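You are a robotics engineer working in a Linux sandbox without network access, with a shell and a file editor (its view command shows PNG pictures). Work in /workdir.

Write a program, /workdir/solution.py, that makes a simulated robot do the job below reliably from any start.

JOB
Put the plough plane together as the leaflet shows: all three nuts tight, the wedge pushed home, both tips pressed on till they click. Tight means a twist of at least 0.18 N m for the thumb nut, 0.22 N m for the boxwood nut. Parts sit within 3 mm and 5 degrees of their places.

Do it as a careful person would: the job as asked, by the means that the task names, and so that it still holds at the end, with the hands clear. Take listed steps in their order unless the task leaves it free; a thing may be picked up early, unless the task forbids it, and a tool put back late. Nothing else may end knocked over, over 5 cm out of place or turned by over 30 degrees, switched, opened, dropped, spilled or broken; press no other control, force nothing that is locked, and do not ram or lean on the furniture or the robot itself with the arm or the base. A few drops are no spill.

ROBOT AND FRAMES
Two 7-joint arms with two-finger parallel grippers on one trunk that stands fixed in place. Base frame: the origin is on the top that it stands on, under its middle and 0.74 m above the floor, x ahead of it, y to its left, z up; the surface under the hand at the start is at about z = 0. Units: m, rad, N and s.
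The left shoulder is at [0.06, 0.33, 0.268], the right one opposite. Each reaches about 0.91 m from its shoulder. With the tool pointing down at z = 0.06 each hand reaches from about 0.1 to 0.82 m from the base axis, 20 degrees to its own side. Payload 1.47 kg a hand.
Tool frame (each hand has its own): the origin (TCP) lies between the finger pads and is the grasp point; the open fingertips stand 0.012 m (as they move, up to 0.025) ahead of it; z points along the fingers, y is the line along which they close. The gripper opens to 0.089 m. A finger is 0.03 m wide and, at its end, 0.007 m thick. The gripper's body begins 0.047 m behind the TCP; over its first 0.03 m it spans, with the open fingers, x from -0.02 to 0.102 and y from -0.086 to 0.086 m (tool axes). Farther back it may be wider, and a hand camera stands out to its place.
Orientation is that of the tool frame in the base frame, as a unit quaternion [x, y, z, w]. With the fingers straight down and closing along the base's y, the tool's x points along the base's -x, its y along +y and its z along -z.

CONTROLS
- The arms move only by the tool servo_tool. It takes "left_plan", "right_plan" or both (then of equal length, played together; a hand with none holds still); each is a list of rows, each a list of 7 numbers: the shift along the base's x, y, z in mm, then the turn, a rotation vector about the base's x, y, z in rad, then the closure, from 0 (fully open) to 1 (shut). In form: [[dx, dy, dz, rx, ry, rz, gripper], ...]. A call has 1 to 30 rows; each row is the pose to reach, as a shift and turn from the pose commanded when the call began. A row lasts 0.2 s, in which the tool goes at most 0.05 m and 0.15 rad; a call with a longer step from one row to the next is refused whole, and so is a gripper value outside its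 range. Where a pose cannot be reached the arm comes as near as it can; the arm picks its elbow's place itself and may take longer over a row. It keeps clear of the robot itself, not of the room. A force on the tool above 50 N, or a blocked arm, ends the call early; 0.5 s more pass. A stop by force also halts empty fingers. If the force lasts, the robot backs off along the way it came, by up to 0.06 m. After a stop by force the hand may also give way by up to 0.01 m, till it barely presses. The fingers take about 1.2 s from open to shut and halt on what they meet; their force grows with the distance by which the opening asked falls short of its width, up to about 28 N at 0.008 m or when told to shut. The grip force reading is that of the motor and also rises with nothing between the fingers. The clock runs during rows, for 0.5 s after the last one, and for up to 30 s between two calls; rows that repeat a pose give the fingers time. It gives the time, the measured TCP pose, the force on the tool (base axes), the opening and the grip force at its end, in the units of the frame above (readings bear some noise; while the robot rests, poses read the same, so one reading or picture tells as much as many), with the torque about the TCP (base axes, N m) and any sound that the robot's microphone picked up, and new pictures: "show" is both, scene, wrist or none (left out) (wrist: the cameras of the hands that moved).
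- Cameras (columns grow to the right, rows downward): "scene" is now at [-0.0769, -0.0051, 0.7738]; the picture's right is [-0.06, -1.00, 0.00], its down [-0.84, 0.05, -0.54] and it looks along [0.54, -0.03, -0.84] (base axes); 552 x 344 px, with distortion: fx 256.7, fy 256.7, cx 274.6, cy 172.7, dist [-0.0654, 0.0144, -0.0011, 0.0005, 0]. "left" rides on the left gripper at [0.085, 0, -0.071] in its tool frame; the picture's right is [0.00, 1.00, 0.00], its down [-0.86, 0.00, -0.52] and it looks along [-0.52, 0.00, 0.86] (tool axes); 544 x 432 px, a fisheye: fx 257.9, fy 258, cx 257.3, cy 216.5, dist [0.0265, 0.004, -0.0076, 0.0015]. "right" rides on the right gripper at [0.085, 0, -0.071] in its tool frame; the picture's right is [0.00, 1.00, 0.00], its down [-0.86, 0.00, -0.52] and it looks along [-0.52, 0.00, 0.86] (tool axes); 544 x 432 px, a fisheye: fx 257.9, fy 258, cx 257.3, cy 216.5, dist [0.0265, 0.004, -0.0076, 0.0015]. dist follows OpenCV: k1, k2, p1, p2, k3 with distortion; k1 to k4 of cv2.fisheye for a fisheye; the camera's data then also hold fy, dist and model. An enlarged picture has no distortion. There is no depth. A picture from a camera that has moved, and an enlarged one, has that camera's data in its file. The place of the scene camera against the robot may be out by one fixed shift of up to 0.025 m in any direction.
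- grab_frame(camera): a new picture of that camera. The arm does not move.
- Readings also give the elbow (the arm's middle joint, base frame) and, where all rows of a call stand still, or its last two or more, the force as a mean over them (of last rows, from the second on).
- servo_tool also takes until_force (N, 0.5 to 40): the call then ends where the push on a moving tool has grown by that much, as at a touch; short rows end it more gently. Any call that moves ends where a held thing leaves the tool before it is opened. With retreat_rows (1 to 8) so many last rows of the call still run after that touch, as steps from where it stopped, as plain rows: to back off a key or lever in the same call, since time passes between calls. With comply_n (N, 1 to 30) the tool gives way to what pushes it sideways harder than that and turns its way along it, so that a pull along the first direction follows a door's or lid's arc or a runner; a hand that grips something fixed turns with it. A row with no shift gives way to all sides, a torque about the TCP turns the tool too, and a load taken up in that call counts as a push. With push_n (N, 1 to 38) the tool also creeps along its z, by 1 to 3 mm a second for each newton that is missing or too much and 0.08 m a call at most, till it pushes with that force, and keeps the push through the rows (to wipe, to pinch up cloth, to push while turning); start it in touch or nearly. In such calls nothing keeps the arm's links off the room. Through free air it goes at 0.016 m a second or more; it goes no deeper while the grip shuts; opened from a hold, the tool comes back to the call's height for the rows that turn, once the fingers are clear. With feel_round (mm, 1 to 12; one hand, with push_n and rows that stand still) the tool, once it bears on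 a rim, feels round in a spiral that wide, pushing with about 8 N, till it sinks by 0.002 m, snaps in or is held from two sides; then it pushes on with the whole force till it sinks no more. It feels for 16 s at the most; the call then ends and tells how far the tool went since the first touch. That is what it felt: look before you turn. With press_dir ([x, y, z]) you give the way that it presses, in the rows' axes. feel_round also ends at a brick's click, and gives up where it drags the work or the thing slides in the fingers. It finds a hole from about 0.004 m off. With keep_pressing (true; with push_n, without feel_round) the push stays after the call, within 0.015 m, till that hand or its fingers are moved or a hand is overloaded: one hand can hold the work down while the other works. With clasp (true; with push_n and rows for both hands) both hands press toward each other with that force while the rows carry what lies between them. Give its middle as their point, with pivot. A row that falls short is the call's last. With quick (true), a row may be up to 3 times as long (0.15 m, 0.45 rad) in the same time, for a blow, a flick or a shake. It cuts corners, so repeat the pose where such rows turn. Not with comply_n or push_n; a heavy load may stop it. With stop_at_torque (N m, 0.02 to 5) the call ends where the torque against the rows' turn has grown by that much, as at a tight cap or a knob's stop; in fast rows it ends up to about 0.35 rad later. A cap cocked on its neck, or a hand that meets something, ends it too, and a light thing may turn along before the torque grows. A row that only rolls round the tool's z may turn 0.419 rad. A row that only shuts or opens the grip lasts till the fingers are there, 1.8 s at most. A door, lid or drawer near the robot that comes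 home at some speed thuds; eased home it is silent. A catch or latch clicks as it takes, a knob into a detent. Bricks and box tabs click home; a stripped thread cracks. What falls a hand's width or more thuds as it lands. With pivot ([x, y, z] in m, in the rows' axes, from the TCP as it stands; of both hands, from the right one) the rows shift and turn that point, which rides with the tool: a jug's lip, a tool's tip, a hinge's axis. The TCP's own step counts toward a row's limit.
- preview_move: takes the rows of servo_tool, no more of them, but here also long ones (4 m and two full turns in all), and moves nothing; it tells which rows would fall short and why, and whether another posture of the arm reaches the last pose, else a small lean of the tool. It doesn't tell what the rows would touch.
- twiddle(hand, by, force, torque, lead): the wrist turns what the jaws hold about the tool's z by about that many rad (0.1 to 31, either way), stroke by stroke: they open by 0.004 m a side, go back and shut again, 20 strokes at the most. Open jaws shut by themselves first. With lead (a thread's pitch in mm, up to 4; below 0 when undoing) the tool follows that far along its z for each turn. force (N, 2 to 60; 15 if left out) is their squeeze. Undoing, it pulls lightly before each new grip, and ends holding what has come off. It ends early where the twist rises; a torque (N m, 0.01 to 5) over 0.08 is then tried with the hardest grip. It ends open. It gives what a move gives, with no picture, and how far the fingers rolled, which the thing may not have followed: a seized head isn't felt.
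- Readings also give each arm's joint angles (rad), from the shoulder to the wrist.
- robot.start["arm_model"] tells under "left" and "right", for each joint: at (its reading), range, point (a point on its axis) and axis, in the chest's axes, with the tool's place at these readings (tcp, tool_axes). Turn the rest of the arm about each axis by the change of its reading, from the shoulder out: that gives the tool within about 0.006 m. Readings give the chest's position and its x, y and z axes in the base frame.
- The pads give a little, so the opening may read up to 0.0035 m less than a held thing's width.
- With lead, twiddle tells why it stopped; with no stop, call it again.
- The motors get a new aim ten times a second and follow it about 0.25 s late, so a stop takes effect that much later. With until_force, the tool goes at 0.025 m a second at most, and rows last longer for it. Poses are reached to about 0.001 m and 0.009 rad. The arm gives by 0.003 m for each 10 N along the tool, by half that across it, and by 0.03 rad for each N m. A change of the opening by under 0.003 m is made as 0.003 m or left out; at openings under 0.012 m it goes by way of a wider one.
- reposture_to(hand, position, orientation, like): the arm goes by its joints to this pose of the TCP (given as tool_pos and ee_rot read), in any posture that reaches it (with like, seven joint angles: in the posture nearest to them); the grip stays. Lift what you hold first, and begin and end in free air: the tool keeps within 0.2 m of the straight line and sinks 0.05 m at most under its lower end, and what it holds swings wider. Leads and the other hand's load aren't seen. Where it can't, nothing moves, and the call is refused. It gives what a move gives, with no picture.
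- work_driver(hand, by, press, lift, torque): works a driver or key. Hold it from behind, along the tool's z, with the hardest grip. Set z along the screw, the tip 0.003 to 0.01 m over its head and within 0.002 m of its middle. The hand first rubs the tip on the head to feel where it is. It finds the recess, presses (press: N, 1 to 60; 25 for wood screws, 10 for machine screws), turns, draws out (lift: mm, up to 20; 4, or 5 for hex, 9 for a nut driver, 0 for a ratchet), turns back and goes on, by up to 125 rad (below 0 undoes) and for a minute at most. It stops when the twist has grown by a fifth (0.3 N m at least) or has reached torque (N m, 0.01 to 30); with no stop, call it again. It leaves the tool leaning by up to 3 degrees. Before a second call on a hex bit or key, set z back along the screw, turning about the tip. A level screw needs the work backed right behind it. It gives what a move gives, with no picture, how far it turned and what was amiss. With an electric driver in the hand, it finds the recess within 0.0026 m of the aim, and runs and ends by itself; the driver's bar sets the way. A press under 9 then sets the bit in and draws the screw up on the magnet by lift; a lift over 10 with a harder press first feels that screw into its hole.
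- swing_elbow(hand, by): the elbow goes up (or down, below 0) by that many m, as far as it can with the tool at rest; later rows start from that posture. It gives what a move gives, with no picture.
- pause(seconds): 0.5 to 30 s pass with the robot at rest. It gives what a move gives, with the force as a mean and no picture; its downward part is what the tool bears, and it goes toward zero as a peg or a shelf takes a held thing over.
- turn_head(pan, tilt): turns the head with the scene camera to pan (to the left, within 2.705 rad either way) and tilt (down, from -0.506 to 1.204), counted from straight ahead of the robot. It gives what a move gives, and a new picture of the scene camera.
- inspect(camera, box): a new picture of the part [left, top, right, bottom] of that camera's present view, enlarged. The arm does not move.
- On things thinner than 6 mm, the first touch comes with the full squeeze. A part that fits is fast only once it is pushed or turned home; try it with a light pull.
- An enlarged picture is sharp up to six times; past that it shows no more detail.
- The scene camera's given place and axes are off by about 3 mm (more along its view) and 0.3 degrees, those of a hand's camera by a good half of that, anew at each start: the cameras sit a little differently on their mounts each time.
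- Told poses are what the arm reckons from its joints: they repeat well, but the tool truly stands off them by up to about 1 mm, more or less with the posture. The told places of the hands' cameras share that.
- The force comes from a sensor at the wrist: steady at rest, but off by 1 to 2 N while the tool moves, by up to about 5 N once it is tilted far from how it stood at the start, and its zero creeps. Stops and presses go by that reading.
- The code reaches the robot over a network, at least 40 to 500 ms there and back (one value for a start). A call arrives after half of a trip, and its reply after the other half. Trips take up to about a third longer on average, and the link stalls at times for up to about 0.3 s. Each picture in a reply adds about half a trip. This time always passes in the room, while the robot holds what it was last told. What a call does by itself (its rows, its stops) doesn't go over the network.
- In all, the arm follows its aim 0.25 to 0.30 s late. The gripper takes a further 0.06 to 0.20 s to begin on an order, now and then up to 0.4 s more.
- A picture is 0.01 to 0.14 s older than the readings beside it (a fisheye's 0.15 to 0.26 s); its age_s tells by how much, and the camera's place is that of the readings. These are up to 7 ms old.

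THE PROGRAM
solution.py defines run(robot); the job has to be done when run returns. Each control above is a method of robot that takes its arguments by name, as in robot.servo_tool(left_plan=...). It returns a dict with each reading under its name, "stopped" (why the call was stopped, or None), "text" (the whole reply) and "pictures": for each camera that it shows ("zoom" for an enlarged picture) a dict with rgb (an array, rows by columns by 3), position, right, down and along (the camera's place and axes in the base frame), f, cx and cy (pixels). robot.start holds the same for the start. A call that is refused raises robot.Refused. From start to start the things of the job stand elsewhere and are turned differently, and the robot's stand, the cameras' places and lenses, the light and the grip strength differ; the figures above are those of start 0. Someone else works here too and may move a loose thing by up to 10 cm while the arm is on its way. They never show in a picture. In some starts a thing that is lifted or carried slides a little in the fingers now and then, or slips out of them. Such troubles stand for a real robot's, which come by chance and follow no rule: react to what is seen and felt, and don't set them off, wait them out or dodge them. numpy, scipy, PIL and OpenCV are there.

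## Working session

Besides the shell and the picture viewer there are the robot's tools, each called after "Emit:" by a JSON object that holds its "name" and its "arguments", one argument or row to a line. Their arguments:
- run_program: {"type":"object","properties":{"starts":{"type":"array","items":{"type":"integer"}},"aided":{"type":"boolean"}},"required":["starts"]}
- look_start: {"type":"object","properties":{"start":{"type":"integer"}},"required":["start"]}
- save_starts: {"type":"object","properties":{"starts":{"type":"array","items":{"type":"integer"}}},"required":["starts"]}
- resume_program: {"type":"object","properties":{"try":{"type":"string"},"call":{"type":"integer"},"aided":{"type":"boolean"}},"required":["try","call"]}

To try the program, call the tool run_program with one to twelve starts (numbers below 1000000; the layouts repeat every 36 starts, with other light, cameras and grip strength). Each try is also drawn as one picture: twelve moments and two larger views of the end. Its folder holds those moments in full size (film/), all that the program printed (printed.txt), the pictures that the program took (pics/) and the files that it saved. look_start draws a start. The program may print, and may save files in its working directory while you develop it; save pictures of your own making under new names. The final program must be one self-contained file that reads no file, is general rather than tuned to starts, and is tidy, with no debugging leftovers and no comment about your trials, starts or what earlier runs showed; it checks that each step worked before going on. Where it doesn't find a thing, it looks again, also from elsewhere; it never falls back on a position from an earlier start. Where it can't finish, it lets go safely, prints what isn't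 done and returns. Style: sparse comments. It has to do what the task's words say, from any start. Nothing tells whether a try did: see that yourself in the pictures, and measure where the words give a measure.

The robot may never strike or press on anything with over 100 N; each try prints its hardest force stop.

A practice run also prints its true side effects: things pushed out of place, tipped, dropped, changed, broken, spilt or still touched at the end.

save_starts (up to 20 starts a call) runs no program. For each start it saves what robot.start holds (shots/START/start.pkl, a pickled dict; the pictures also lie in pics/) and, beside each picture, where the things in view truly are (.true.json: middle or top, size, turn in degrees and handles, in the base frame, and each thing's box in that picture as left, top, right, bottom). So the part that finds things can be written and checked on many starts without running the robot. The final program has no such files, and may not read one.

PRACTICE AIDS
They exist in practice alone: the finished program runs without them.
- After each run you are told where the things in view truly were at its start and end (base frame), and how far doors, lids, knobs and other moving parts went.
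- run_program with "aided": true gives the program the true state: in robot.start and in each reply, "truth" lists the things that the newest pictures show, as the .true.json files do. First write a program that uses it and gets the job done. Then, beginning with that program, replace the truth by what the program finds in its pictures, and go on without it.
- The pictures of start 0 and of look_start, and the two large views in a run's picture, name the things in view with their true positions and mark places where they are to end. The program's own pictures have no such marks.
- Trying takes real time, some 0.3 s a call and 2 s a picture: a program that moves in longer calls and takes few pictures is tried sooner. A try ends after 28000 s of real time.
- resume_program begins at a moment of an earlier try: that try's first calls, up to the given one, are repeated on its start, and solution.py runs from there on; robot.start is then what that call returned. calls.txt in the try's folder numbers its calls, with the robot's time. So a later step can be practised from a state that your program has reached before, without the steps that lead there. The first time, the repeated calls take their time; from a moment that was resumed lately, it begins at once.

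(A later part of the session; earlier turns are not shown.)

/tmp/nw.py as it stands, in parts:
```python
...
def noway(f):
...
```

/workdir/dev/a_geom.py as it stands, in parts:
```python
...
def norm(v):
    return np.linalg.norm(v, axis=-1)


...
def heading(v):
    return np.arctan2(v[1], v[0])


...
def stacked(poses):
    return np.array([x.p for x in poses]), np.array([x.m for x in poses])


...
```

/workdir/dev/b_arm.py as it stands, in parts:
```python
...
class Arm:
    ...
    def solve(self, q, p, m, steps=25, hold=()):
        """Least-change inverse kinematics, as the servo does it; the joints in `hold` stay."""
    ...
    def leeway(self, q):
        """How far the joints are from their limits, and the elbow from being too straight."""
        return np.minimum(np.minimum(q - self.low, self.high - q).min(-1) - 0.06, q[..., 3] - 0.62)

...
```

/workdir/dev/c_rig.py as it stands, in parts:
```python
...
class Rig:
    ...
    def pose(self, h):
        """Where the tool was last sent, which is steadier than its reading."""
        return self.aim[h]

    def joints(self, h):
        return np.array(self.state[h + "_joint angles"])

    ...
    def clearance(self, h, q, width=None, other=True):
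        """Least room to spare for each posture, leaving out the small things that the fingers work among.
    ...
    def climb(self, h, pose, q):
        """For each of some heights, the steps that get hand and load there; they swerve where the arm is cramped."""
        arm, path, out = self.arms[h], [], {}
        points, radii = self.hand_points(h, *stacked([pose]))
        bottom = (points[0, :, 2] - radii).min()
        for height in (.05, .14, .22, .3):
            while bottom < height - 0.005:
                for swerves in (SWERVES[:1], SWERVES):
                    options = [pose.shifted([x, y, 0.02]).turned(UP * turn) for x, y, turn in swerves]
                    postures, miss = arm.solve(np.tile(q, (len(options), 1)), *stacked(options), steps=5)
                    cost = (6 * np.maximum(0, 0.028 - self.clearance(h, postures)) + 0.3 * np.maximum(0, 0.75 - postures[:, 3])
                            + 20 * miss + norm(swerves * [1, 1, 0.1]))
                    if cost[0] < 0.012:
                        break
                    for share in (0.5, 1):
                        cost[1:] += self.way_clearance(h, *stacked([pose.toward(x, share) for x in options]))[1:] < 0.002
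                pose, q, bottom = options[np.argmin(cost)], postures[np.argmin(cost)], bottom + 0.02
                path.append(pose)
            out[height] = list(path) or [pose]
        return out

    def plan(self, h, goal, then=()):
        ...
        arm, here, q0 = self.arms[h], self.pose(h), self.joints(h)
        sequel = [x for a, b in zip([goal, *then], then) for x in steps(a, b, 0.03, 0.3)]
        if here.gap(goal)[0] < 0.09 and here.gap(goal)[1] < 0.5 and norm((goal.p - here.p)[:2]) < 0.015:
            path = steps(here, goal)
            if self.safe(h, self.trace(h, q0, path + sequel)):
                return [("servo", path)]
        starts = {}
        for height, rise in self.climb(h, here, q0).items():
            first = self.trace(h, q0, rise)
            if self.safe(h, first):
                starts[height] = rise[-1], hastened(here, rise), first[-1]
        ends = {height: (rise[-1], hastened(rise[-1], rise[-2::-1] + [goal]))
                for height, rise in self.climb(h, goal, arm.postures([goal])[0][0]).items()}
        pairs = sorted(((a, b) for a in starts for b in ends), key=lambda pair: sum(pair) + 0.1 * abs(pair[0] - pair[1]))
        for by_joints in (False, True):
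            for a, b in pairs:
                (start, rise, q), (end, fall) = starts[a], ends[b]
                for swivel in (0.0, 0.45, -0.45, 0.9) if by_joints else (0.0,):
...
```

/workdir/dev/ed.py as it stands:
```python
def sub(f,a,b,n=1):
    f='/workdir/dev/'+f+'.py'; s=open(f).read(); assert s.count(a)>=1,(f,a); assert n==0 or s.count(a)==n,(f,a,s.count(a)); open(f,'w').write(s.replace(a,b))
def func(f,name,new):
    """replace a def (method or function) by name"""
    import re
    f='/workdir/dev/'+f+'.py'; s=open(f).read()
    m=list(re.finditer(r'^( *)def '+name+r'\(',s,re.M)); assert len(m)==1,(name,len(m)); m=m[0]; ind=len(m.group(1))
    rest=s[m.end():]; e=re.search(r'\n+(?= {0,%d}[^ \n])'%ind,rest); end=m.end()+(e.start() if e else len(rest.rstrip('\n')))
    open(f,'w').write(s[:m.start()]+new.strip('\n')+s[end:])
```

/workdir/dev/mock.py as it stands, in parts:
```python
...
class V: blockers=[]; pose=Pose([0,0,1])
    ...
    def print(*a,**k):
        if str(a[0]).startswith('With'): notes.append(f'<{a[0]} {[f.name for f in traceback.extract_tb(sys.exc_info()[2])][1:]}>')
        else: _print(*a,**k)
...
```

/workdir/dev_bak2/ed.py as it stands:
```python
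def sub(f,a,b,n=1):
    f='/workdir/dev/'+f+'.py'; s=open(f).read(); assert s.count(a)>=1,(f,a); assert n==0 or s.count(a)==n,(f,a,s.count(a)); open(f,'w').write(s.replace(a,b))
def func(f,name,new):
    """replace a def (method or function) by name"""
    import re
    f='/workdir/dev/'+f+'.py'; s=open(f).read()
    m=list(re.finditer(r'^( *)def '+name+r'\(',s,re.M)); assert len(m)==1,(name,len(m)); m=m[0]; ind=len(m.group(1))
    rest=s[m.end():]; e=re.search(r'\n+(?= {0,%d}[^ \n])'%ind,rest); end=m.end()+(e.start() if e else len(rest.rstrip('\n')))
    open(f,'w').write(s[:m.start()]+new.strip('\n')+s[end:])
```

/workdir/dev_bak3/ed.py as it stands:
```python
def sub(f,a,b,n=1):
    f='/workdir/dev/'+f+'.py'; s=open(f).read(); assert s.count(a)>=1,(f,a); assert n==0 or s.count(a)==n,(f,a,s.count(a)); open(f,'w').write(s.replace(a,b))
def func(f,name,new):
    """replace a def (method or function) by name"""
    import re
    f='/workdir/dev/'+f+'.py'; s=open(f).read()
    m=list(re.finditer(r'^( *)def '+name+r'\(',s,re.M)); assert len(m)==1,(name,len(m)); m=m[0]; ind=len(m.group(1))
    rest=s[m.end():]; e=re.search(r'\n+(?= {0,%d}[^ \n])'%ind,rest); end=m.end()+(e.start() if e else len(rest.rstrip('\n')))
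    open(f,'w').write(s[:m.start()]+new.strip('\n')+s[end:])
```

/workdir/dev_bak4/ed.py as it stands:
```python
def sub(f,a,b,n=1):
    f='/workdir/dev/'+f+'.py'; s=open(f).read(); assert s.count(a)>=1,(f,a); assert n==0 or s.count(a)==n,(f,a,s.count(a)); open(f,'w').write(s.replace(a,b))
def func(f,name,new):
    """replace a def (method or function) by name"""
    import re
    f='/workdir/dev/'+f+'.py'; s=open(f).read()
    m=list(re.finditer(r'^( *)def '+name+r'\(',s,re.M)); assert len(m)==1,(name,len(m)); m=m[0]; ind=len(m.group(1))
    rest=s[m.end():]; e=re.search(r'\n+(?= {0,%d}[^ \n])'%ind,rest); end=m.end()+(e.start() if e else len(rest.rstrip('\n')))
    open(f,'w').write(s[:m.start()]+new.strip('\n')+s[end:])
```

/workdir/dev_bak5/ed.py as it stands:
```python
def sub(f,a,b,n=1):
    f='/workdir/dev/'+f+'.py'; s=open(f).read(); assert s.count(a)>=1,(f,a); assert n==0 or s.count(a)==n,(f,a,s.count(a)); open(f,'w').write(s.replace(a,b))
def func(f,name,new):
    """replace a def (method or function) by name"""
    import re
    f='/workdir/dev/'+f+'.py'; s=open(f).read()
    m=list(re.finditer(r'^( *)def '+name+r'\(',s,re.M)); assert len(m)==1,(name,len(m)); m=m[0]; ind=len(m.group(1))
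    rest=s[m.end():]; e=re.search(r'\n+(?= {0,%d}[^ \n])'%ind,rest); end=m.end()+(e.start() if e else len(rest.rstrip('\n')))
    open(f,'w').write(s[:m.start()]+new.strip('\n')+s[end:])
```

```bash
cd /workdir && cat dev/e_parts.py; cat dev/mock.py; cat dev/dbg.py
```

```text
# ---------------------------------------------------------------- the parts, measured in mm

WALL = 0.456
LEAFLET_LEAN = np.radians(30)
ARM_X = 0.060
ARM_TOP = 0.113
COLLAR_SEAT = 0.038
STOCK_SEAT = COLLAR_SEAT + 0.012
STOCK_TOP = STOCK_SEAT + 0.030
TIP_SEAT = 0.105
FENCE_BOXES = [([-.123, -.037, -.02], [.123, .077, .018]), ([-.1, .014, 0], [.1, .059, .030]),
               ([-.076, -.016, 0], [-.044, .016, .038]), ([.044, -.016, 0], [.076, .016, .038])]
RACK_BOXES = [([-.03, -.03, -.02], [.14, .03, .007]), ([.105, -.026, -.02], [.115, .026, .017])]
LEDGES = (0.008, 0.0193, 0.029, STOCK_TOP)
PEGS = [Pose([x, 0, 0.017]) for x in (0, 0.055)]
POST = [(7.95, 38), (7.95, 79.5), (7.6, 80), (7.6, 100), (7.95, 101.1), (5.95, 105.1), (4.45, 105.1), (4.45, 113), (0, 113)]


def fence_shape():
    s = Shape().box(-122.4, 122.4, -36.1, 76.4, 0, 19.3).box(-100, 100, 13.8, 58.2, 19.3, 27.7)
    s.box(-100, 100, 40.3, 58.2, 27.7, 32.3, foot=False)
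    for x in (-60, 60):
        s.box(x - 15.8, x + 15.8, -15.6, 15.8, 19.3, 38).lathe(POST, x, faint=(2, 3), n=20)
    return s.done()


def rack_shape():
    s = Shape().box(-30, 140, -30, 30, 0, 8).box(105, 115, -26, 26, 8, 17)
    for x in (0, 55):
        s.lathe([(7.25, 8), (7.25, 23), (0, 23)], x, n=20)
    return s.done()


def leaflet_shape():
    s, slope = Shape(), vec(0, np.sin(LEAFLET_LEAN), np.cos(LEAFLET_LEAN))
    sheet, border = ([vec(x, 0, 0) + up * slope for x, up in ((-half, low), (half, low), (half, high), (-half, high))]
                     for half, low, high in ((210, 0, 306), (200.5, 7.3, 265)))
    s.face(*sheet)
    return s.mark(sheet, np.cross([1, 0, 0], slope)).mark(border, np.cross([1, 0, 0], slope)).done()


def stock_shape():
    s = Shape().box(-7.5, 7.5, -22, 22, 0, 27)
    s.prism([(-100, 22), (-100, -11), (-89, -22), (-7.5, -22), (-7.5, 22)], 0, 30)
    s.prism([(7.5, 22), (7.5, -22), (89, -22), (100, -11), (100, 22)], 0, 30)
    s.box(-98, -18, 22, 36, 13.5, 16.5).box(2, 98, 22, 36, 13.5, 16.5)
    s.bore(-60, 2, 30, 8.4).bore(60, 2, 30, 8.4).lathe([(3, 27), (3, 39.2), (2.2, 40), (0, 40)], 0, -2, n=16)
    s.mark([(18, -22, 9), (40, -22, 9), (40, -22, 21), (18, -22, 21)], [0, -1, 0])
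    return s.prism([(40, -22), (49.5, -32), (51.5, -30), (44, -22)], 10, 20).done()


def wedge_shape():
    head = [(36.8 + 10.3 * np.cos(a), 10.3 * np.sin(a)) for a in np.radians(np.arange(-150, 151, 30))]
    return Shape().prism([(-47, -4.68), (20.6, -9.1), (20.6, -6.2), *head, (20.6, 6.2), (20.6, 9.1), (-47, 4.68)], 0, 11).done()


def hand_shape(width):
    s, half, tip = Shape(), width / 2 / MM, finger_reach(width) / MM
    for side in (1, -1):
        for x, y0, y1, z0, z1 in ((15.3, -0.3, 7.3, tip - 38, tip + .3), (9.5, 7, 14, tip - 38, tip - 13), (17, 3, 32, -60, tip - 37)):
            s.box(-x, x, *sorted([side * (half + y0), side * (half + y1)]), z0, z1)
    return s.box(-31, 31, -50, 50, -100, -47).done()


def fingertip_shape(width):
    """The lines along which the hand's own camera sees the fingertips end."""
    s, half, tip = Shape().box(0, 1, 0, 1, -90, -89), width / 2 / MM, finger_reach(width) / MM
    s.edges = []
    for side in (1, -1):
        for ends in (((-12, 0, -.3), (12, 0, -.3)), ((-15, 0, 3), (-15, 0, 28)), ((15, 2.5, .3), (15, 6, .3)), ((15, 7.1, 1.5), (15, 7.1, 10))):
            s.edge(*[(x + 0.7, side * (half + y), tip - z - 2.2) for x, y, z in ends], [1, 0, -1], [1, 0, -1])
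    return s.done()


def ring(profile, faint=()):
    return Shape().lathe(profile + profile[:1] * (profile[0][0] > 0), faint=faint).done()


class Kind:
    """A kind of part: its shape, its bulk as boxes or a drum, and its grips.

    A grip is the point between the pads, the way the camera then faces (None: any), the width and the
    height of the fingertips, all in the part's own frame. Rough grips do for moving it aside. Pinches do
    when it has fallen over: a point, the line along which the fingers close, and the width. `blunt` is the
    radius on which a part with a domed top can stand on its head.
    """

    def __init__(self, name, colour, shape, grips, pinches, boxes=(), rough=(), reversible=False, blunt=0.0):
        self.name, self.shape, self.colour, self.reversible = name, shape, colour, reversible
        self.pinches = [(vec(*point) * MM, axis, width * MM) for point, axis, width in pinches]
        self.grips, self.rough = ([(vec(x, y, 0) * MM, yaw, width * MM, low * MM) for x, y, yaw, width, low in rows]
                                  for rows in (grips, rough))
        self.boxes = [(vec(*box[::2]) * MM, vec(*box[1::2]) * MM) for box in boxes]
        self.round = not boxes
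        self.height = shape.faces[..., 2].max()
        brim = [blunt * MM * level(a) + self.height * UP for a in ROUND if blunt]
        midpoints = [] if self.round else shape.edges[:, :2].mean(1)
        self.corners = corners = np.unique(np.vstack([shape.faces.reshape(-1, 3), *midpoints, *brim]), axis=0)
        self.middle = (corners.min(0) + corners.max(0)) / 2
        self.radius = norm((corners - self.middle)[:, :2]).max()

    def distance(self, pose, points):
        if self.round:
            local = pose.inv()(points) - self.middle
            d = np.stack([norm(local[..., :2]) - self.radius, np.abs(local[..., 2]) - self.height / 2], -1)
            return norm(np.maximum(d, 0)) + np.minimum(d.max(-1), 0)
        return np.min([box_distance(points, pose, low, high) for low, high in self.boxes], 0)

    def balls(self):
        if self.round:
            return np.array([[*self.middle, self.radius]])
        out = []
        for low, high in self.boxes:
            size = np.sort(high - low)[1]
            spots = [np.linspace(a + min(size, b - a) / 2, b - min(size, b - a) / 2, int(np.ceil((b - a) / size - 1e-6)))
                     for a, b in zip(low, high)]
            out += [[*p, size / 2] for p in grid(*spots)]
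        return np.array(out)

    @cached_property
    def toppled(self):
        """For each of DIRECTIONS that points down at first, the one that does when the part has toppled to rest."""
        volumes = np.linalg.det(self.shape.faces)
        levers, downs = self.corners - volumes @ self.shape.faces.sum(1) / 4 / volumes.sum(), DIRECTIONS
        for step in np.geomspace(0.03, 0.002, 600):
            lowest = levers[np.argmax(downs @ levers.T, 1)]
            downs = unit(downs + step * unit(np.cross(downs, np.cross(downs, lowest))))
        downs = np.c_[norm(downs[:, :2]), np.zeros(len(downs)), downs[:, 2]] if self.round else downs
        return np.where(self.reversible & (downs[:, 2:] > 0.99), -UP, downs)

    def upset(self, downs):
        """How far from upright the part will lie, on average, if it is let go with these directions down."""
        weights = np.exp((downs @ DIRECTIONS.T - 1) / 0.015)
        return weights @ np.arccos(np.clip(-self.toppled[:, 2], -1, 1)) / weights.sum(-1)

    def spins(self, pose):
        """Whether a turn about the vertical shows on the part in this pose."""
        return not self.round or pose.tilt > 0.1

    def laid(self, m):
        """The part with these axes, on the table at the origin."""
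        return Pose(-(m @ self.middle) * [1, 1, 0] - UP * (self.corners @ m[2]).min(), m)

    @cached_property
    def falls(self):
        """The poses other than upright in which the part can come to rest."""
        downs, out = self.toppled[self.toppled[:, 2] > -0.9], []
        while len(downs):
            group = max(downs @ downs.T > 0.995, key=sum)
            if group.sum() > 0.015 * len(DIRECTIONS):
                out.append(self.laid(Rotation.align_vectors([-UP], [downs[group].mean(0)])[0].as_matrix()))
            downs = downs[~group]
        return out


def diameters(height, width):
    return [((0, 0, height), level(a), width) for a in ROUND[:12]]


DIRECTIONS = np.array([np.sqrt(1 - z * z) * level(2.4 * i) + z * UP for i, z in enumerate(np.linspace(-0.999, 0.999, 1000))])
X, Y, Z = np.eye(3)
QUARTER = np.pi / 2
COLLAR = Kind("spacer collar", "red", ring([(8.3, 0), (18.6, 0), (18.6, 11.3), (18.0, 12), (8.3, 12)]),
              [(0, 0, None, 37.2, 4.5)], diameters(6, 37.2), reversible=True)
STOCK = Kind("stock", "red", stock_shape(), [(0, 0, 0, 44, 19), (0, 0, np.pi, 44, 19)],
             [((0, 0, 3), Y, 44), ((0, 0, 26), Y, 44), ((0, 14, 15), Z, 30), ((0, -14, 15), Z, 30)],
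             [(-100, 100, -22, 22, 0, 30), (-98, 98, 22, 36, 13, 17), (38, 52, -32, -22, 10, 20), (-3, 3, -5, 1, 30, 40)],
             [(0, -2, None, 6, 31.5)])
STOP = Kind("depth stop", "brass", Shape().box(-6.8, 6.8, -17.7, 26, 0, 5.7).box(-21.7, 21.7, 26, 30.6, 0, 18).bore(0, 0, 5.7, 3.75).done(),
            [(0, 28.3, -QUARTER, 43.4, 5.5), (0, 28.3, 0, 4.6, 8), (0, 28.3, np.pi, 4.6, 8), (0, 28.3, QUARTER, 43.4, 5.5)],
            [((0, 28.3, z), X, 43.4) for z in (4, 13)] + [((x, 28.3, 12), Y, 4.6) for x in (-14, 0, 14)]
            + [((0, y, 2.85), axis, width) for y in (-10, 8) for axis, width in ((X, 13.6), (Z, 5.7))],
            [(-7, 7, -18, 26, 0, 6), (-22, 22, 26, 31, 0, 18)],
            [(0, 28.3, side + turn, width, 12.5) for side in (0, np.pi) for turn, width in ((0, 4.6), (QUARTER, 43.4))]
            + [(0, y, side, 13.6, 1.5) for y in (6, -8) for side in (QUARTER, -QUARTER)])
THUMB = Kind("thumb nut", "brass", ring([(3.3, 0), (7, 0), (7, 5), (12.95, 5), (12.95, 15), (3.3, 15)]),
             [(0, 0, None, 25.8, 6)], diameters(10, 25.8))
WASHER = Kind("brass washer", "brass", ring([(8.5, 0), (17.85, 0), (17.85, 4), (8.5, 4)]),
              [(0, 0, None, 35.6, -3)], diameters(2, 35.6), reversible=True)
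NUT = Kind("boxwood nut", "yellow", ring([(8.26, 0), (19.6, 0), (19.6, 2.5), (18.8, 4), (19.8, 10), (18.5, 14), (12, 16), (8.26, 16)], (4, 6)),
           [(0, 0, None, 39.4, 3)], diameters(8, 39.4))
WEDGE = Kind("wedge", "dark", wedge_shape(), [(28, 0, np.pi, 20.6, 1.5), (28, 0, 0, 20.6, 1.5)], [((10, 0, 5.5), Z, 11)],
             [(-47, -10, -7, 7, 0, 11), (-10, 47, -10, 10, 0, 11)],
             [(x, 0, side + skew, width + 36 * abs(skew), 1.5) for skew in (0, .45, -.45) for x, width in ((0, 16), (-30, 12)) for side in (0, np.pi)],
             reversible=True)
TIP = Kind("arm tip", "white", ring([(0, 8), (4.75, 8), (4.75, 0), (7, 0), (7.85, .85), (7.85, 11.05), (6.1, 15.15), (0, 18)], (1, 4, 5)),
           [(0, 0, None, 15.4, 3)], diameters(7, 15.4), blunt=7)
FENCE, RACK, LEAFLET = fence_shape(), rack_shape(), leaflet_shape()
POST_SHAPE = Shape().lathe(POST, faint=(2, 3)).done()
STUD = Shape().lathe([(3, 0), (3, 6.5), (2.2, 7.3), (0, 7.3)], n=16).done()
MAST = Shape().lathe([(53, 0), (53, 46), (0, 46)], n=12).box(-125, 75, -26, 26, 81, 104).done()


class Part:
    def __init__(self, kind, pose):
        self.kind, self.pose = kind, pose
        self.held = self.fitted = False
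        self.balks = Counter()

    def distance(self, points):
        return self.kind.distance(self.pose, points)

    @property
    def fallen(self):
        return bool(self.pose.m[2, 2] < 0.8)

    @property
    def middle(self):
        return self.pose(self.kind.middle)

    @property
    def corners(self):
        return self.pose(self.kind.corners)
"""Kinematic dry run of the planner on saved layouts: python3 dev/mock.py [-v] [-jN] starts...   (-jN: jitter seed N)"""
PIECES=('a_geom','b_arm','d_shape','e_parts','c_rig','f_find','g_plan','h_job')
exec(open('/workdir/dev/lib.py').read())
exec(open('/workdir/dev/data.py').read())
from tab import things
import traceback
VERB='-v' in sys.argv
JIT=[int(x[2:]) for x in sys.argv if x.startswith('-j')]
class Mock:
    class Refused(Exception): pass
    def __init__(s,n):
        s.start=start(n); s.st={k:v for k,v in s.start.items() if k!='pictures'}; s.t=0; s.n=0; s.worst=(1,None); s.notes=[]
    def set(s,h,q):
        p,m=s.job.rig.arms[h].forward(q); s.st[h+'_joint angles']=np.array(q).ravel(); s.st[h+'_tool_pos']=p[0]; s.st[h+'_ee_rot']=Rotation.from_matrix(m[0]).as_quat()
    def reply(s,**k): s.n+=1; return {**s.st,'stopped':None,'text':'heard: snap',**k}
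    def servo_tool(s,left_plan=None,right_plan=None,**o):
        stopped=None; fr=[f.name for f in traceback.extract_stack()]
        for h,plan in(('left',left_plan),('right',right_plan)):
            if plan is None: continue
            assert 1<=len(plan)<=30
            T=s.job.rig.pose(h); q=np.array(s.st[h+'_joint angles']); last=np.zeros(7); Q=[]
            if 'until_force' in o and fr[-5] in('press','drive_wedge','set_tip','start_nut'): plan=plan[:max(1,len(plan)//3)]; stopped='force'
            for r in plan:
                r=np.array(r); assert norm(r[:3]-last[:3])<=50.01 and norm(rotvec(rot(r[3:6])@rot(last[3:6]).T))<=(0.42 if norm(r[:3]-last[:3])<.5 else 0.1501),(r,last,fr)
                s.t+=max(.2,norm(r[:3]-last[:3])/25 if 'until_force' in o else 0); last=r
                q,miss=s.job.rig.arms[h].solve(q,T.p+r[:3]*MM,(rot(r[3:6])@T.m)[None]); Q.append(q[0])
                if miss[0]>.002 or not ((q>s.job.rig.arms[h].low)&(q<s.job.rig.arms[h].high)).all(): s.notes.append(f'SHORT({fr[-5]})')
            c=s.job.rig.clearance(h,np.array(Q)).min()
            if c<s.worst[0] and s.n>3: s.worst=(round(c,3),s.step,h,fr[-5])
            s.set(h,q); w=OPEN*(1-r[6])
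            f=sys._getframe()
            while f and not isinstance(f.f_locals.get('grasp'),Grasp): f=f.f_back
            if s.job.carried: w=max(w,s.job.grasp.width)
            elif r[6]>.99 and 'take' in fr and fr[-4]=='grip': w=f.f_locals['grasp'].width
            s.st[h+'_force']=[0,0,-5 if 'start_nut' in fr and len(plan)==4 and not o else 0]
            s.t+=.9+abs(w-s.st[h+'_grip_width'])*13; s.st[h+'_grip_width']=w
            if VERB: print('   servo',fr[-6:-3],h,len(plan),s.st[h+'_tool_pos'],q[0],round(c,3))
        if 'stop_at_torque' in o and 'roll' in fr: stopped='the torque grew'
        return s.reply(stopped=stopped)
    def reposture_to(s,hand,position,orientation,like):
        s.t+=4; s.set(hand,np.array(like)); s.jumps=getattr(s,'jumps',0)+1
        if VERB: print('   reposture',hand,np.array(like))
        return s.reply()
    def twiddle(s,**k): s.t+=12; return s.reply(stopped='rose to the torque')
class V: blockers=[]; pose=Pose([0,0,1])
def borrowed(*a): return 0
def zoom(rig,*a): rig.robot.t+=.7; return V()
Rig.zoom=zoom
def fit(views,shape,pose,*a,**k): return pose,1.0
Job.search=lambda s,*a,**k:None
Job.lie_of=lambda s,part,view,pose:(pose,1.0)
def _gap(s,seat): seat.part.pose=seat.place; return -0.002
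Job.gap=_gap
Job.sight=lambda s,seat:(seat.place,1.0)
def why(rig,h,goal,then):
    arm,here,q0=rig.arms[h],rig.pose(h),rig.joints(h)
    print('  here',here.p,q0,'goal',goal.p,'yaw',round(heading(goal.m[:,0]),2),'tilt',round(goal.tilt,2),'now',rig.clearance(h,q0))
    sequel=[x for a,b in zip([goal,*then],then) for x in steps(a,b,0.03)]
    c=lambda q: None if q is None else round(float(rig.clearance(h,q).min()),3)
    for hs in(.05,.14,.22):
        r=rig.climb(h,here,q0)[hs]; f=rig.climb(h,goal,arm.postures([goal])[0][0])[hs]; start,end=r[-1],f[-1]; first=r and rig.trace(h,q0,r); print('  ',hs,start.p,end.p,'rise',r and c(first),'fall',bool(f))
        if first is None or not f: continue
        for sw in(0,.45,-.45,.9):
            q1,ok=arm.postures([end],sw)
            if ok[0]:
                sweep=np.linspace(first[-1],q1[0],60); print('     sw',sw,q1[0],'way',round(rig.way_clearance(h,*arm.forward(sweep)).min(),3),'sweep',c(sweep),'fall',c(rig.trace(h,q1,f[::-1]+[goal]+sequel)))
_go=Job.go
def go(self,h,options):
    if '-w' in sys.argv and options and not any(self.rig.plan(h,*o) for o in options[:8]): why(self.rig,h,*options[0])
    return _go(self,h,options)
Job.go=go
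_print=print
for n in [int(x) for x in sys.argv[1:] if x[0]!='-']:
    m=Mock(n); job=m.job=Job(m); T=things(n if n%36 else 36) ; T=things(n)+([{'name':'arm tip','centre':[.63,.105,.009],'yaw':0}] if n==0 else []); from_truth(job.room,T); t=time.time(); notes=m.notes
    if JIT:
        rng=np.random.default_rng(JIT[0]*100+n)
        for p in job.room.parts:
            if p.kind is WASHER or p.pose.p[2]>0: continue
            for k in range(20):
                x=flat(p.pose.p+level(rng.uniform(0,7))*rng.uniform(.03,.1),p.pose.yaw+rng.uniform(-.7,.7)); c=x(p.kind.corners)
                if job.room.near_things(c,p,False).min()>.008 and job.room.far_things(c).min()>.015 and min(norm(x.p-job.rig.arms[h].shoulder*[1,1,0]) for h in HANDS)>.17 and norm(x.p)<.88: p.pose=x; break
    for h in HANDS: m.set(h,m.st[h+'_joint angles']); job.rig.aim[h]=job.rig.reading(h)
    f0=job.shelve
    job.shelve=lambda kind:(notes.append('F'+kind.name[:2]*(kind.name!=m.step)),f0(kind))
    def print(*a,**k):
        if str(a[0]).startswith('With'): notes.append(f'<{a[0]} {[f.name for f in traceback.extract_tb(sys.exc_info()[2])][1:]}>')
        else: _print(*a,**k)
    try:
        m.step='park'; job.park(opposite(job.free_hand)); job.park(job.free_hand)
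        for seat in job.seats:
            m.step=seat.kind.name
            if VERB: print(seat.kind.name)
            job.fill(seat); notes.append(job.grasp.hand[0]+(f'{job.grasp.stance[1]}' if job.grasp.stance and job.grasp.stance[1] else '')+(f'/{seat.sweep:.1f}' if seat.sweep else '')+' ')
        m.step='end'; job.withdraw(job.seats[0])
    except Failed as e: notes.append(f'FAIL {m.step}: {e}')
    _print(n,f't{m.t:.0f} n{m.n} j{getattr(m,"jumps",0)} cpu{time.time()-t:.0f}',m.worst,''.join(dict.fromkeys(notes) if 'FAIL' in notes[-1] else notes)[:700].replace('np.float64',''),flush=True)

import pickle as _pk, time as _tm, os as _os, json as _js
from PIL import Image as _Im
np.set_printoptions(precision=2, suppress=True, linewidth=200, floatmode='fixed')
_LOG=open('log.txt','w')
_SEEN=[]; _N=[0]; _T0=_tm.time()
def log(*a):
    print(*[round(x,2) if isinstance(x,float) else x for x in a],file=_LOG); _LOG.flush()
_SKIP=('left_','right_','chest','head pan','time_s','left joints allow','right joints allow')
def debug_call(rig,name,args,reply):
    _N[0]+=1; rig.truth=reply.get('truth') or getattr(rig,'truth',[])
    if _N[0]==1: _SEEN.extend((t['name'],vec(*t['centre'])) for t in rig.robot.start.get('truth') or [])
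    for t in reply.get('truth') or []:
        c=vec(*t['centre'])
        if not any(n==t['name'] and norm(c-p)<.004 for n,p in _SEEN):
            _SEEN.append((t['name'],c))
            if c[2]<.03 or t['tilt']>10: log('    TRUTH new',t['name'],c/MM,'yaw',t['yaw'],'tilt',t['tilt'])
    if name=='inspect': return
    h=args.get('hand') or args.get('camera') or ('left' if 'left_plan' in args else 'right')
    a={k:(len(v) if k.endswith('plan') else np.round(v,3).tolist() if isinstance(v,list) else v) for k,v in args.items() if k not in('hand','orientation','position')}
    extra=[l for l in reply['text'].split('\n') if not l.startswith(_SKIP)]
    s=''
    if h in HANDS and h+'_tool_pos' in reply:
        s=f"p{reply[h+'_tool_pos']} F{reply[h+'_force']} T{reply[h+'_ft_torque']} w{reply[h+'_grip_width']} g{reply[h+'_finger_force']}"
    log(f"  #{_N[0]} t{reply.get('time_s')} r{_tm.time()-_T0:.0f} {name[:5]} {' '.join(f'{k}={v}' for k,v in a.items())} {s}".replace(', ',','),*extra)
def keep(name,obj):
    _pk.dump(obj,open(name+'.pkl','wb'))
def show(name,rgb):
    _Im.fromarray(rgb).save(name+'.png')
def debug_picture(rig,camera,picture):
    d=dict(picture); d['camera']=camera; d['truth']=getattr(rig,'truth',[])
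    if camera in HANDS:
        x=rig.reading(camera); d['tool']=(x.p,x.m,rig.width(camera)); d['lens_error']=rig.lens_error[camera]
    r=rig.room; d['parts']=[(p.kind.name,p.pose.p,p.pose.m,p.held,p.fitted) for p in r.parts]
    d['room']=[None if x is None else (x.p,x.m) for x in (r.fence,r.rack,r.leaflet)]
    d['rgb']=cv2.imencode('.png',d['rgb'])[1]
    keep(f'v{_N[0]:03d}',d)
def overlay(v,name,items):
    im=v.rgb.copy()
    for sh,po,*rest in items:
        o=Outline(v,sh,po,0.001,*rest)
        if len(o.uv)==0: continue
        for p,s in zip(o.uv,o.support()): cv2.circle(im,tuple(np.int32(p*16)),14,(0,255,0) if s else (255,0,0),-1,cv2.LINE_AA,4)
    _Im.fromarray(im).save(f'o{_N[0]:03d}_{name}.jpg',quality=90)
def note(*a): pass
def where():
    import traceback,sys
    return [f'{f.name}:{f.lineno}' for f in traceback.extract_tb(sys.exc_info()[2])][1:]
def truth_note(rig,kind,pose):
    T=[t for t in getattr(rig,'truth',[]) if kind.name in t['name']]
    if not T: return ''
    t=min(T,key=lambda t:norm(vec(*t['centre'])-pose(kind.middle)))
    return f"[{kind.name[:5]} truth-seen {pose.m.T@(vec(*t['centre'])-pose(kind.middle))/MM if not kind.round else (vec(*t['centre'])-pose(kind.middle))/MM} tilt {t['tilt']}]"
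_K={k.name:k for k in (COLLAR,STOCK,STOP,THUMB,WASHER,NUT,WEDGE,TIP)}
_RES=[None]
if RESUME: Job.find_fence=lambda s:None; _search=Job.search; Job.search=lambda s,*a,**k:_search(s,*a,**k) if a or k else None
def checkpoint(job,i):
    rig,room=job.rig,job.room; P=lambda x:None if x is None else (x.p,x.m); Q=lambda x:None if x is None else Pose(*x)
    if RESUME and _RES[0] is None:
        d=_pk.load(open(RESUME,'rb')); _RES[0]=d['i']; _N[0]=d['n']
        room.parts=[]
        for n,p,m,f in d['parts']: room.parts.append(Part(_K[n],Pose(p,m))); room.parts[-1].fitted=f
        room.fence,room.rack,room.leaflet=[Q(x) for x in d['room']]
        for s,(k,pl) in zip(job.seats,d['seats']): s.part=None if k is None else room.parts[k]; s.place=Q(pl)
        job.parked,job.calibrated,rig.lens_error,rig.closure,job.hand,rig.resting=d['misc']
        rig.lens={}
        for n,(shape,p,m,f,c,model,dist) in d['lens'].items():
            rig.lens[n]=View(dict(rgb=np.zeros(shape,np.uint8),position=p,right=m[:,0],down=m[:,1],along=m[:,2],f=f[0],fy=f[1],cx=c[0],cy=c[1],model=model,dist=dist))
    if _RES[0] is not None and i<_RES[0]: return True
    if ONLY and i not in ONLY: return True
    if STOP_AT is not None and i>STOP_AT: return True
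    keep(f'ck{i}',dict(i=i,n=_N[0],parts=[(p.kind.name,p.pose.p,p.pose.m,p.fitted) for p in room.parts],room=[P(x) for x in (room.fence,room.rack,room.leaflet)],
        seats=[(None if s.part is None else room.parts.index(s.part),P(s.place)) for s in job.seats],lens={n:(v.rgb.shape,v.told.p,v.told.m,v.f,v.centre,v.model,v.dist) for n,v in rig.lens.items()},misc=(job.parked,job.calibrated,rig.lens_error,rig.closure,job.hand,rig.resting)))
    log('checkpoint',i,'after call',_N[0])
    if STOP_AT is not None and i>=STOP_AT: return True
    return False
def dump(job,name,**more):
    rig,r=job.rig,job.room
    keep(f'{name}{_N[0]}',dict(state={k:v for k,v in rig.state.items() if k!='pictures'},parts=[(p.kind.name,p.pose.p,p.pose.m,p.held,p.fitted) for p in r.parts],
        room=[None if x is None else (x.p,x.m) for x in (r.fence,r.rack,r.leaflet)],load=rig.load,**more))
```

```bash
cd /workdir && python3 - <<'E'
exec(open('dev/ed.py').read())
sub('c_rig','''                            + 20 * miss + norm(swerves * [1, 1, 0.1]))''','''                            + 20 * miss + 2 * np.maximum(0, 0.03 - arm.leeway(postures)) + norm(swerves * [1, 1, 0.1]))''')
E
python3 /tmp/nw.py runs/042_start191/noway366.pkl runs/041_start185/noway126.pkl; cat dev/lib.py dev/data.py; cat lg3.sh; cat tab.py | head -30; grep -n "class Failed" -A22 dev/a_geom.py
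```

```text
runs/042_start191/noway366.pkl left q [ 0.58  0.07 -0.5   2.85  2.7   0.89 -2.99] within 0.001330000000000331 clear [0.09] way [0.04] p [0.46 0.24 0.06] tilt 1.0969301961908773 goal [0.33 0.52 0.44] 0.0 14
   limits [-3.05 -2.02 -3.05 -0.05 -3.05 -1.66 -3.05] [3.05 2.06 3.05 3.16 3.05 3.11 3.05]
    0.05 1 [0.46 0.24 0.08] (array([ 0.54, -0.02, -0.54,  2.83,  2.44,  0.83, -2.91]), np.float64(0.1000232349838601))
    0.14 5 [0.46 0.24 0.16] (array([ 0.56, -0.38, -0.49,  2.82,  2.32,  0.46, -2.76]), np.float64(0.0982321192860853))
    0.22 9 [0.46 0.24 0.24] (array([ 0.69, -0.66, -0.47,  2.76,  2.08,  0.12, -2.45]), np.float64(0.0982321192860853))
    0.3 13 [0.46 0.24 0.32] (array([ 1.24, -1.  , -0.67,  2.61,  1.89, -0.47, -2.34]), np.float64(0.0982321192860853))
   plan [True, True, True] 0.5374124050140381
runs/041_start185/noway126.pkl left q [ 0.82  1.48  0.34  0.35  0.03  2.16 -2.67] within -0.269 clear [0.07] way [0.] p [ 0.33 -0.12  0.03] tilt 0.901623157874489 goal [0.33 0.52 0.44] 0.0 14
   limits [-3.05 -2.02 -3.05 -0.05 -3.05 -1.66 -3.05] [3.05 2.06 3.05 3.16 3.05 3.11 3.05]
    0.05 3 [ 0.33 -0.12  0.09] None
    0.14 7 [ 0.33 -0.12  0.17] None
    0.22 11 [ 0.33 -0.12  0.25] None
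    0.3 15 [ 0.33 -0.12  0.33] None
   plan [False, False, False] 0.6775355339050293
import sys,pickle,time,glob,json; sys.path.insert(0,'/workdir')
for f in PIECES if 'PIECES' in globals() else ('a_geom','b_arm','d_shape','e_parts'): exec(compile(''.join(l if '#DBG' not in l or f=='f_find' else '\n' for l in open(f'/workdir/dev/{f}.py')),f'/workdir/dev/{f}.py','exec'))
from mont import mont
np.set_printoptions(precision=2,suppress=True,linewidth=200)
def draw(v,items,scale=1):
    im=v.rgb.copy() if scale==1 else cv2.resize(v.rgb,None,fx=scale,fy=scale,interpolation=cv2.INTER_CUBIC)
    for sh,po,*rest in items:
        o=Outline(v,sh,po,0.001,*rest)
        if len(o.uv)==0: continue
        for p,s in zip(o.uv,o.support()): cv2.circle(im,tuple(np.int32(((p+.5)*scale-.5)*16)),14,(0,255,0) if s else (255,0,0),-1,cv2.LINE_AA,4)
    return im
def start(s): return pickle.load(open(f'/workdir/shots/{s}/start.pkl','rb'))
def tool(st,h): return Pose(st[h+'_tool_pos'],Rotation.from_quat(st[h+'_ee_rot']).as_matrix())
def loadv(f,err=True):
    d=pickle.load(open(f,'rb')); d['rgb']=cv2.imdecode(d['rgb'],1); v=View(d); K={k.name:k for k in (COLLAR,STOCK,STOP,THUMB,WASHER,NUT,WEDGE,TIP)}
    if 'tool' in d:
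        t=Pose(*d['tool'][:2]); t=t.shifted(v.pose.p-t(CAMERA.p)); v.tool=t
        if err: v.pose=v.pose.shifted(t.m@d['lens_error'])
        v.blockers=[(hand_shape(d['tool'][2]),t)]; v.width=d['tool'][2]
    v.parts=[(K[n],Pose(p,m),held,fitted) for n,p,m,held,fitted in d['parts']]; v.room=[None if x is None else Pose(*x) for x in d['room']]
    return v
def note(*a): pass
exec(open('/workdir/dev/truth.py').read())
class R0:
    def __init__(s): s.parts=[]; s.fence=s.rack=s.leaflet=None
def dec(p): return dict(p,rgb=cv2.imdecode(p['rgb'],1))
def truth_room(T):
    seen={}
    for t in T: seen[(t['name'],tuple(t['centre']))]=t
    r=R0(); from_truth(r,list(seen.values())); r.T=list(seen.values()); return r
def surveys(pat='026_*'):
    for f in sorted(glob.glob(f'/workdir/runs/{pat}/survey.pkl')):
        d=pickle.load(open(f,'rb')); d['n']=int(f.split('start')[1].split('/')[0]); d['room']=truth_room(d['truth']); yield d
#!/bin/bash
# story without calls: lg3.sh run [pattern to start from] [lines]
grep -v "^ *lie\|^  #\|z-free\|^target\|^lift\|^checkpoint" $1/log.txt | sed -n "/${2:-DROP}/,\$p" | sed 's/^noticed.*; missing/noticed missing/; s/np.float64//g; s/  */ /g' | uniq -c | sed 's/^ *1 //' | cut -c1-${C:-170} | head -${3:-60}
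import json,glob,sys,pickle
def things(s):
    out={}
    for c in ('scene','left','right'):
        for t in json.load(open(f'shots/{s}/pics/000_{c}.true.json'))['things']:
            out[(t['name'],tuple(t['centre']))]=t
    return sorted(out.values(),key=lambda t:t['name'])
if __name__=='__main__':
  for s in range(40):
    try: T=things(s)
    except Exception as e: continue
    print('---',s,len(T))
    print('; '.join(f"{t['name']} {t['centre']} y{t['yaw']:.0f}"+(f" t{t['tilt']}" if t['tilt'] else '')+(f" {t['size']}" if t['name'] in ('depth stop','wedge','plough stock','arm tip') else '') for t in T))
16:class Failed(Exception):
17-    """A step did not work."""
18-
19-
20-class Missing(Failed):
21-    """A part is not where it was thought to be."""
22-
23-    def __init__(self, part, what):
24-        super().__init__(f"the {part.kind.name} {what}")
25-        self.part = part
26-
27-
28-class Awkward(Failed):
29-    """The hand cannot go on with the hold that it has."""
30-
31-
32-class Hopeless(Failed):
33-    """There is no point in trying again."""
34-
35-
36-# ---------------------------------------------------------------- geometry
37-
38-def vec(*values):
```

```bash
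cd /workdir && grep -n "^  #3[3-6][0-9] " runs/042_start191/log.txt | cut -c1-260 | tail -32; cat runs/042_start191/printed.txt | head -40
```

```text
530:  #330 t754.7 r1563 servo left_plan=3 p[0.4187,0.0514,0.0793] F[0.3,-0.1,0.7] T[0.0,0.06,-0.03] w0.0 g22.6
531:  #331 t757.2 r1570 servo left_plan=11 until_force=7 p[0.4348,0.0318,0.0788] F[0.0,0.0,1.0] T[0.02,0.06,-0.03] w0.0 g21.7 stopped in row 9 (left hand): the force on the tool changed by as much as was asked; the commanded pose now lies on the row's line, as
533:  #332 t758.4 r1572 servo left_plan=2 p[0.4281,0.0397,0.0788] F[0.6,-0.3,0.3] T[0.03,0.12,-0.03] w0.0 g22.7
534:  #333 t759.5 r1574 servo left_plan=2 p[0.4336,0.0335,0.1417] F[0.5,-0.1,0.8] T[0.01,0.1,-0.05] w0.0 g22.6
540:  #335 t763.6 r1583 servo left_plan=5 p[0.3846,0.061,0.0728] F[-0.1,-0.2,0.5] T[0.0,-0.01,-0.03] w0.0 g22.8
541:  #336 t764.9 r1584 servo left_plan=1 p[0.3848,0.0613,0.0728] F[-0.1,-0.2,0.7] T[0.01,0.0,-0.03] w0.0226 g0.0
543:  #338 t768.0 r1590 servo left_plan=6 until_force=6 p[0.3874,0.0609,0.0273] F[0.2,-0.3,0.6] T[0.02,0.05,-0.03] w0.0226 g0.1
544:  #339 t769.5 r1593 servo left_plan=1 p[0.3874,0.0608,0.0274] F[0.3,-0.2,0.6] T[0.0,0.07,-0.03] w0.0152 g27.8
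545:  #340 t772.0 r1599 servo left_plan=7 p[0.4905,0.003,0.1663] F[0.2,-0.5,0.3] T[0.04,0.05,-0.02] w0.0152 g28.0
548:  #341 t773.3 r1601 servo left_plan=1 p[0.4903,0.0032,0.1662] F[0.0,-0.2,0.3] T[0.01,0.02,-0.02] w0.0269 g0.0 heard: thud
550:  #342 t774.9 r1603 servo left_plan=1 p[0.4903,0.0032,0.1662] F[0.0,-0.2,0.3] T[0.01,0.03,-0.03] w0.0 g22.6
552:  #343 t776.2 r1605 servo left_plan=1 p[0.4903,0.0033,0.1661] F[0.0,-0.2,0.3] T[0.0,0.03,-0.02] w0.0226 g0.1
553:  #344 t778.6 r1608 servo left_plan=7 p[0.4922,0.0044,0.1999] F[0.0,-0.2,0.6] T[0.01,0.02,-0.02] w0.0226 g0.2
555:  #349 t787.6 r1627 servo left_plan=16 p[0.3316,0.5182,0.4388] F[0.2,0.0,1.1] T[-0.03,0.05,-0.03] w0.0226 g0.1
558:  #358 t798.2 r1649 servo left_plan=15 p[0.5759,0.2842,0.0754] F[0.1,0.1,0.6] T[-0.04,0.02,-0.02] w0.0226 g0.1
571:  #360 t802.1 r1655 servo left_plan=6 until_force=6 p[0.5748,0.2813,0.0301] F[0.0,0.1,0.7] T[-0.04,0.02,-0.02] w0.0226 g0.0
572:  #361 t803.6 r1657 servo left_plan=1 p[0.5747,0.2812,0.0298] F[-0.1,-0.2,0.6] T[0.01,0.0,-0.03] w0.0152 g27.3
574:  #362 t809.9 r1670 servo left_plan=18 p[0.5138,0.2137,0.0511] F[1.2,1.8,0.9] T[-0.09,0.22,-0.29] w0.0152 g27.7
576:  #363 t812.0 r1674 servo left_plan=7 until_force=4 p[0.5135,0.2132,0.0244] F[1.7,2.1,0.8] T[-0.11,0.23,-0.36] w0.0152 g27.9
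578:  #364 t813.6 r1676 servo left_plan=1 p[0.5135,0.2132,0.0244] F[1.7,2.2,0.9] T[-0.11,0.25,-0.36] w0.0417 g0.1
579:  #365 t815.5 r1677 servo left_plan=6 p[0.4772,0.2301,0.0252] F[2.0,1.7,0.6] T[-0.08,0.23,-0.32] w0.0417 g0.0
580:  #366 t816.7 r1679 servo left_plan=2 p[0.4555,0.2407,0.0629] F[2.2,1.6,0.8] T[-0.06,0.27,-0.33] w0.0417 g0.0
PLAN {0: 0.36, 5: 0.11, 6: 0.55, 11: 0.55, 10: 0.68}
DROP at fence frame [-0.04  0.13  0.11]
With the spacer collar: the part slipped out of the fingers.
DROP at fence frame [ 0.19 -0.07  0.12]
With the brass washer: the part slipped out of the fingers.
DROP at fence frame [ 0.17 -0.04  0.13]
With the brass washer: the part slipped out of the fingers.
With the brass washer: the brass washer was not caught by the fingers.
With the boxwood nut: the boxwood nut has not taken the thread.
With the boxwood nut: the boxwood nut has not taken the thread.
With the wedge: the wedge was not caught by the fingers.
DROP at fence frame [ 0.01 -0.04  0.17]
With the arm tip: the part slipped out of the fingers.
Could not look there: the left arm has no clear way.
Could not look there: the left arm has no clear way.
Could not look there: the left arm has no clear way.
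Could not look there: the left arm has no clear way.
Could not look there: the left arm has no clear way.
Could not look there: the left arm has no clear way.
Could not look there: the left arm has no clear way.
Could not look there: the left arm has no clear way.
Could not look there: the left arm has no clear way.
Could not look there: the left arm has no clear way.
Could not look there: the left arm has no clear way.
With the arm tip: the left arm has no clear way.
With the arm tip: the left arm has no clear way.
With the arm tip: the left arm has no clear way.
With the arm tip: the left arm has no clear way.
With the arm tip: the left arm has no clear way.
With the arm tip: the left arm has no clear way.
With the arm tip: the left arm has no clear way.
With the arm tip: the left arm has no clear way.
With the arm tip: the left arm has no clear way.
With the arm tip: the left arm has no clear way.
With the arm tip: the left arm has no clear way.
With the arm tip: the left arm has no clear way.
Stopped: the arm tip could not be fitted. Not done: arm tip, arm tip.
While moving clear: the left arm has no clear way.
```

```bash
cd /workdir && python3 - <<'E'
exec(open('dev/ed.py').read())
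func('c_rig','trace','''
    def trace(self, h, q, poses, strict=True):
        """The postures that the servo would pass through; None if it would fall short or, if strict, near a joint's limit."""
        arm, out = self.arms[h], []
        for x in poses:
            new, miss = arm.solve(q, x.p, x.m[None], steps=5)
            cramped = arm.leeway(new) < min(0, 1.2 * arm.leeway(q))
            if miss[0] > 1e-3 or strict and cramped or np.abs(new - q).max() > 0.6:
                return None
            q = new
            out.append(new[0])
        return np.array(out)
''')
sub('c_rig','''            first = self.trace(h, q0, rise)
''','''            first = self.trace(h, q0, rise, strict=False)
''')
E
python3 /tmp/nw.py runs/042_start191/noway366.pkl runs/041_start185/noway126.pkl
python3 - <<'E'
import sys; sys.argv=['x']
exec(open('/tmp/nw.py').read().replace("__main__","no"))
job,h,o=noway('runs/041_start185/noway126.pkl'); rig=job.rig; q=rig.joints(h); arm=rig.arms[h]
rise=rig.climb(h,rig.pose(h),q)[.14]
for x in rise:
    q,m=arm.solve(q,x.p,x.m[None],steps=5); print(x.p,heading(x.m[:,0]),q,m*1000,arm.leeway(q),rig.clearance(h,q))
E
```

```text
runs/042_start191/noway366.pkl left q [ 0.58  0.07 -0.5   2.85  2.7   0.89 -2.99] within 0.001330000000000331 clear [0.09] way [0.04] p [0.46 0.24 0.06] tilt 1.0969301961908773 goal [0.33 0.52 0.44] 0.0 14
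   limits [-3.05 -2.02 -3.05 -0.05 -3.05 -1.66 -3.05] [3.05 2.06 3.05 3.16 3.05 3.11 3.05]
    0.05 1 [0.46 0.24 0.08] (array([ 0.54, -0.02, -0.54,  2.83,  2.44,  0.83, -2.91]), np.float64(0.1000232349838601))
    0.14 5 [0.46 0.24 0.16] (array([ 0.56, -0.38, -0.49,  2.82,  2.32,  0.46, -2.76]), np.float64(0.0982321192860853))
    0.22 9 [0.46 0.24 0.24] (array([ 0.69, -0.66, -0.47,  2.76,  2.08,  0.12, -2.45]), np.float64(0.0982321192860853))
    0.3 13 [0.46 0.24 0.32] (array([ 1.24, -1.  , -0.67,  2.61,  1.89, -0.47, -2.34]), np.float64(0.0982321192860853))
   plan [True, True, True] 0.6095917224884033
runs/041_start185/noway126.pkl left q [ 0.82  1.48  0.34  0.35  0.03  2.16 -2.67] within -0.269 clear [0.07] way [0.] p [ 0.33 -0.12  0.03] tilt 0.901623157874489 goal [0.33 0.52 0.44] 0.0 14
   limits [-3.05 -2.02 -3.05 -0.05 -3.05 -1.66 -3.05] [3.05 2.06 3.05 3.16 3.05 3.11 3.05]
    0.05 3 [ 0.33 -0.12  0.09] None
    0.14 7 [ 0.33 -0.12  0.17] None
    0.22 11 [ 0.33 -0.12  0.25] None
    0.3 15 [ 0.33 -0.12  0.33] None
   plan [False, False, False] 0.8159122467041016
[ 0.33 -0.13  0.05] 2.599773306451109 [[ 0.77  1.29  0.36  0.65  0.04  2.04 -2.65]] [14.02] [0.03] [0.09]
[ 0.33 -0.12  0.07] 2.729773306451109 [[ 0.69  1.19  0.37  0.81  0.11  1.96 -2.57]] [0.01] [0.19] [0.09]
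[ 0.33 -0.12  0.09] 2.729773306451109 [[ 0.69  1.16  0.38  0.81  0.12  1.99 -2.56]] [0.01] [0.19] [0.1]
[ 0.33 -0.12  0.11] 2.729773306451109 [[ 0.69  1.14  0.38  0.79  0.12  2.03 -2.54]] [0.02] [0.17] [0.11]
[ 0.33 -0.12  0.13] 2.729773306451109 [[ 0.69  1.12  0.39  0.77  0.13  2.07 -2.52]] [0.02] [0.15] [0.12]
[ 0.33 -0.12  0.15] 2.729773306451109 [[ 0.69  1.11  0.39  0.73  0.14  2.11 -2.51]] [0.03] [0.11] [0.13]
[ 0.33 -0.12  0.17] 2.859773306451109 [[ 0.62  0.99  0.4   0.91  0.22  2.01 -2.42]] [0.04] [0.29] [0.14]
```

```bash
cd /workdir && python3 - <<'E'
exec(open('dev/ed.py').read())
sub('c_rig','x.m[None], steps=5)','x.m[None], steps=12)')
sub('c_rig','*stacked(options), steps=5)','*stacked(options), steps=8)')
E
python3 /tmp/nw.py runs/042_start191/noway366.pkl runs/041_start185/noway126.pkl | grep -v limits; ls runs/*/noway*.pkl | wc -l; ls runs/*/noway*.pkl | cut -d/ -f2 | uniq -c
```

```text
runs/042_start191/noway366.pkl left q [ 0.58  0.07 -0.5   2.85  2.7   0.89 -2.99] within 0.001330000000000331 clear [0.09] way [0.04] p [0.46 0.24 0.06] tilt 1.0969301961908773 goal [0.33 0.52 0.44] 0.0 14
    0.05 1 [0.46 0.24 0.08] (array([ 0.54, -0.02, -0.54,  2.83,  2.44,  0.83, -2.91]), np.float64(0.1000232349838601))
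    0.14 5 [0.46 0.24 0.16] (array([ 0.56, -0.38, -0.49,  2.82,  2.32,  0.46, -2.76]), np.float64(0.0982321192860853))
    0.22 9 [0.46 0.24 0.24] (array([ 0.69, -0.66, -0.47,  2.76,  2.08,  0.12, -2.45]), np.float64(0.0982321192860853))
    0.3 13 [0.46 0.24 0.32] (array([ 1.24, -1.  , -0.67,  2.61,  1.89, -0.47, -2.34]), np.float64(0.0982321192860853))
   plan [True, True, True] 0.6814944744110107
runs/041_start185/noway126.pkl left q [ 0.82  1.48  0.34  0.35  0.03  2.16 -2.67] within -0.269 clear [0.07] way [0.] p [ 0.33 -0.12  0.03] tilt 0.901623157874489 goal [0.33 0.52 0.44] 0.0 14
    0.05 3 [ 0.3  -0.12  0.09] (array([ 0.82,  1.18,  0.35,  0.74,  0.02,  2.09, -2.71]), np.float64(0.08367041562621079))
    0.14 7 [ 0.3  -0.12  0.17] (array([ 0.76,  1.04,  0.37,  0.79,  0.12,  2.15, -2.57]), np.float64(0.08367041562621079))
    0.22 11 [ 0.3  -0.12  0.25] (array([ 0.71,  0.96,  0.4 ,  0.72,  0.24,  2.24, -2.4 ]), np.float64(0.06386164003346687))
    0.3 15 [ 0.3  -0.12  0.33] (array([ 0.6 ,  0.77,  0.4 ,  0.85,  0.43,  2.17, -2.16]), np.float64(0.06386164003346687))
   plan [True, True, True] 1.5789117813110352
4
      1 028_start82
      1 041_start180
      1 041_start185
      1 042_start191
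```

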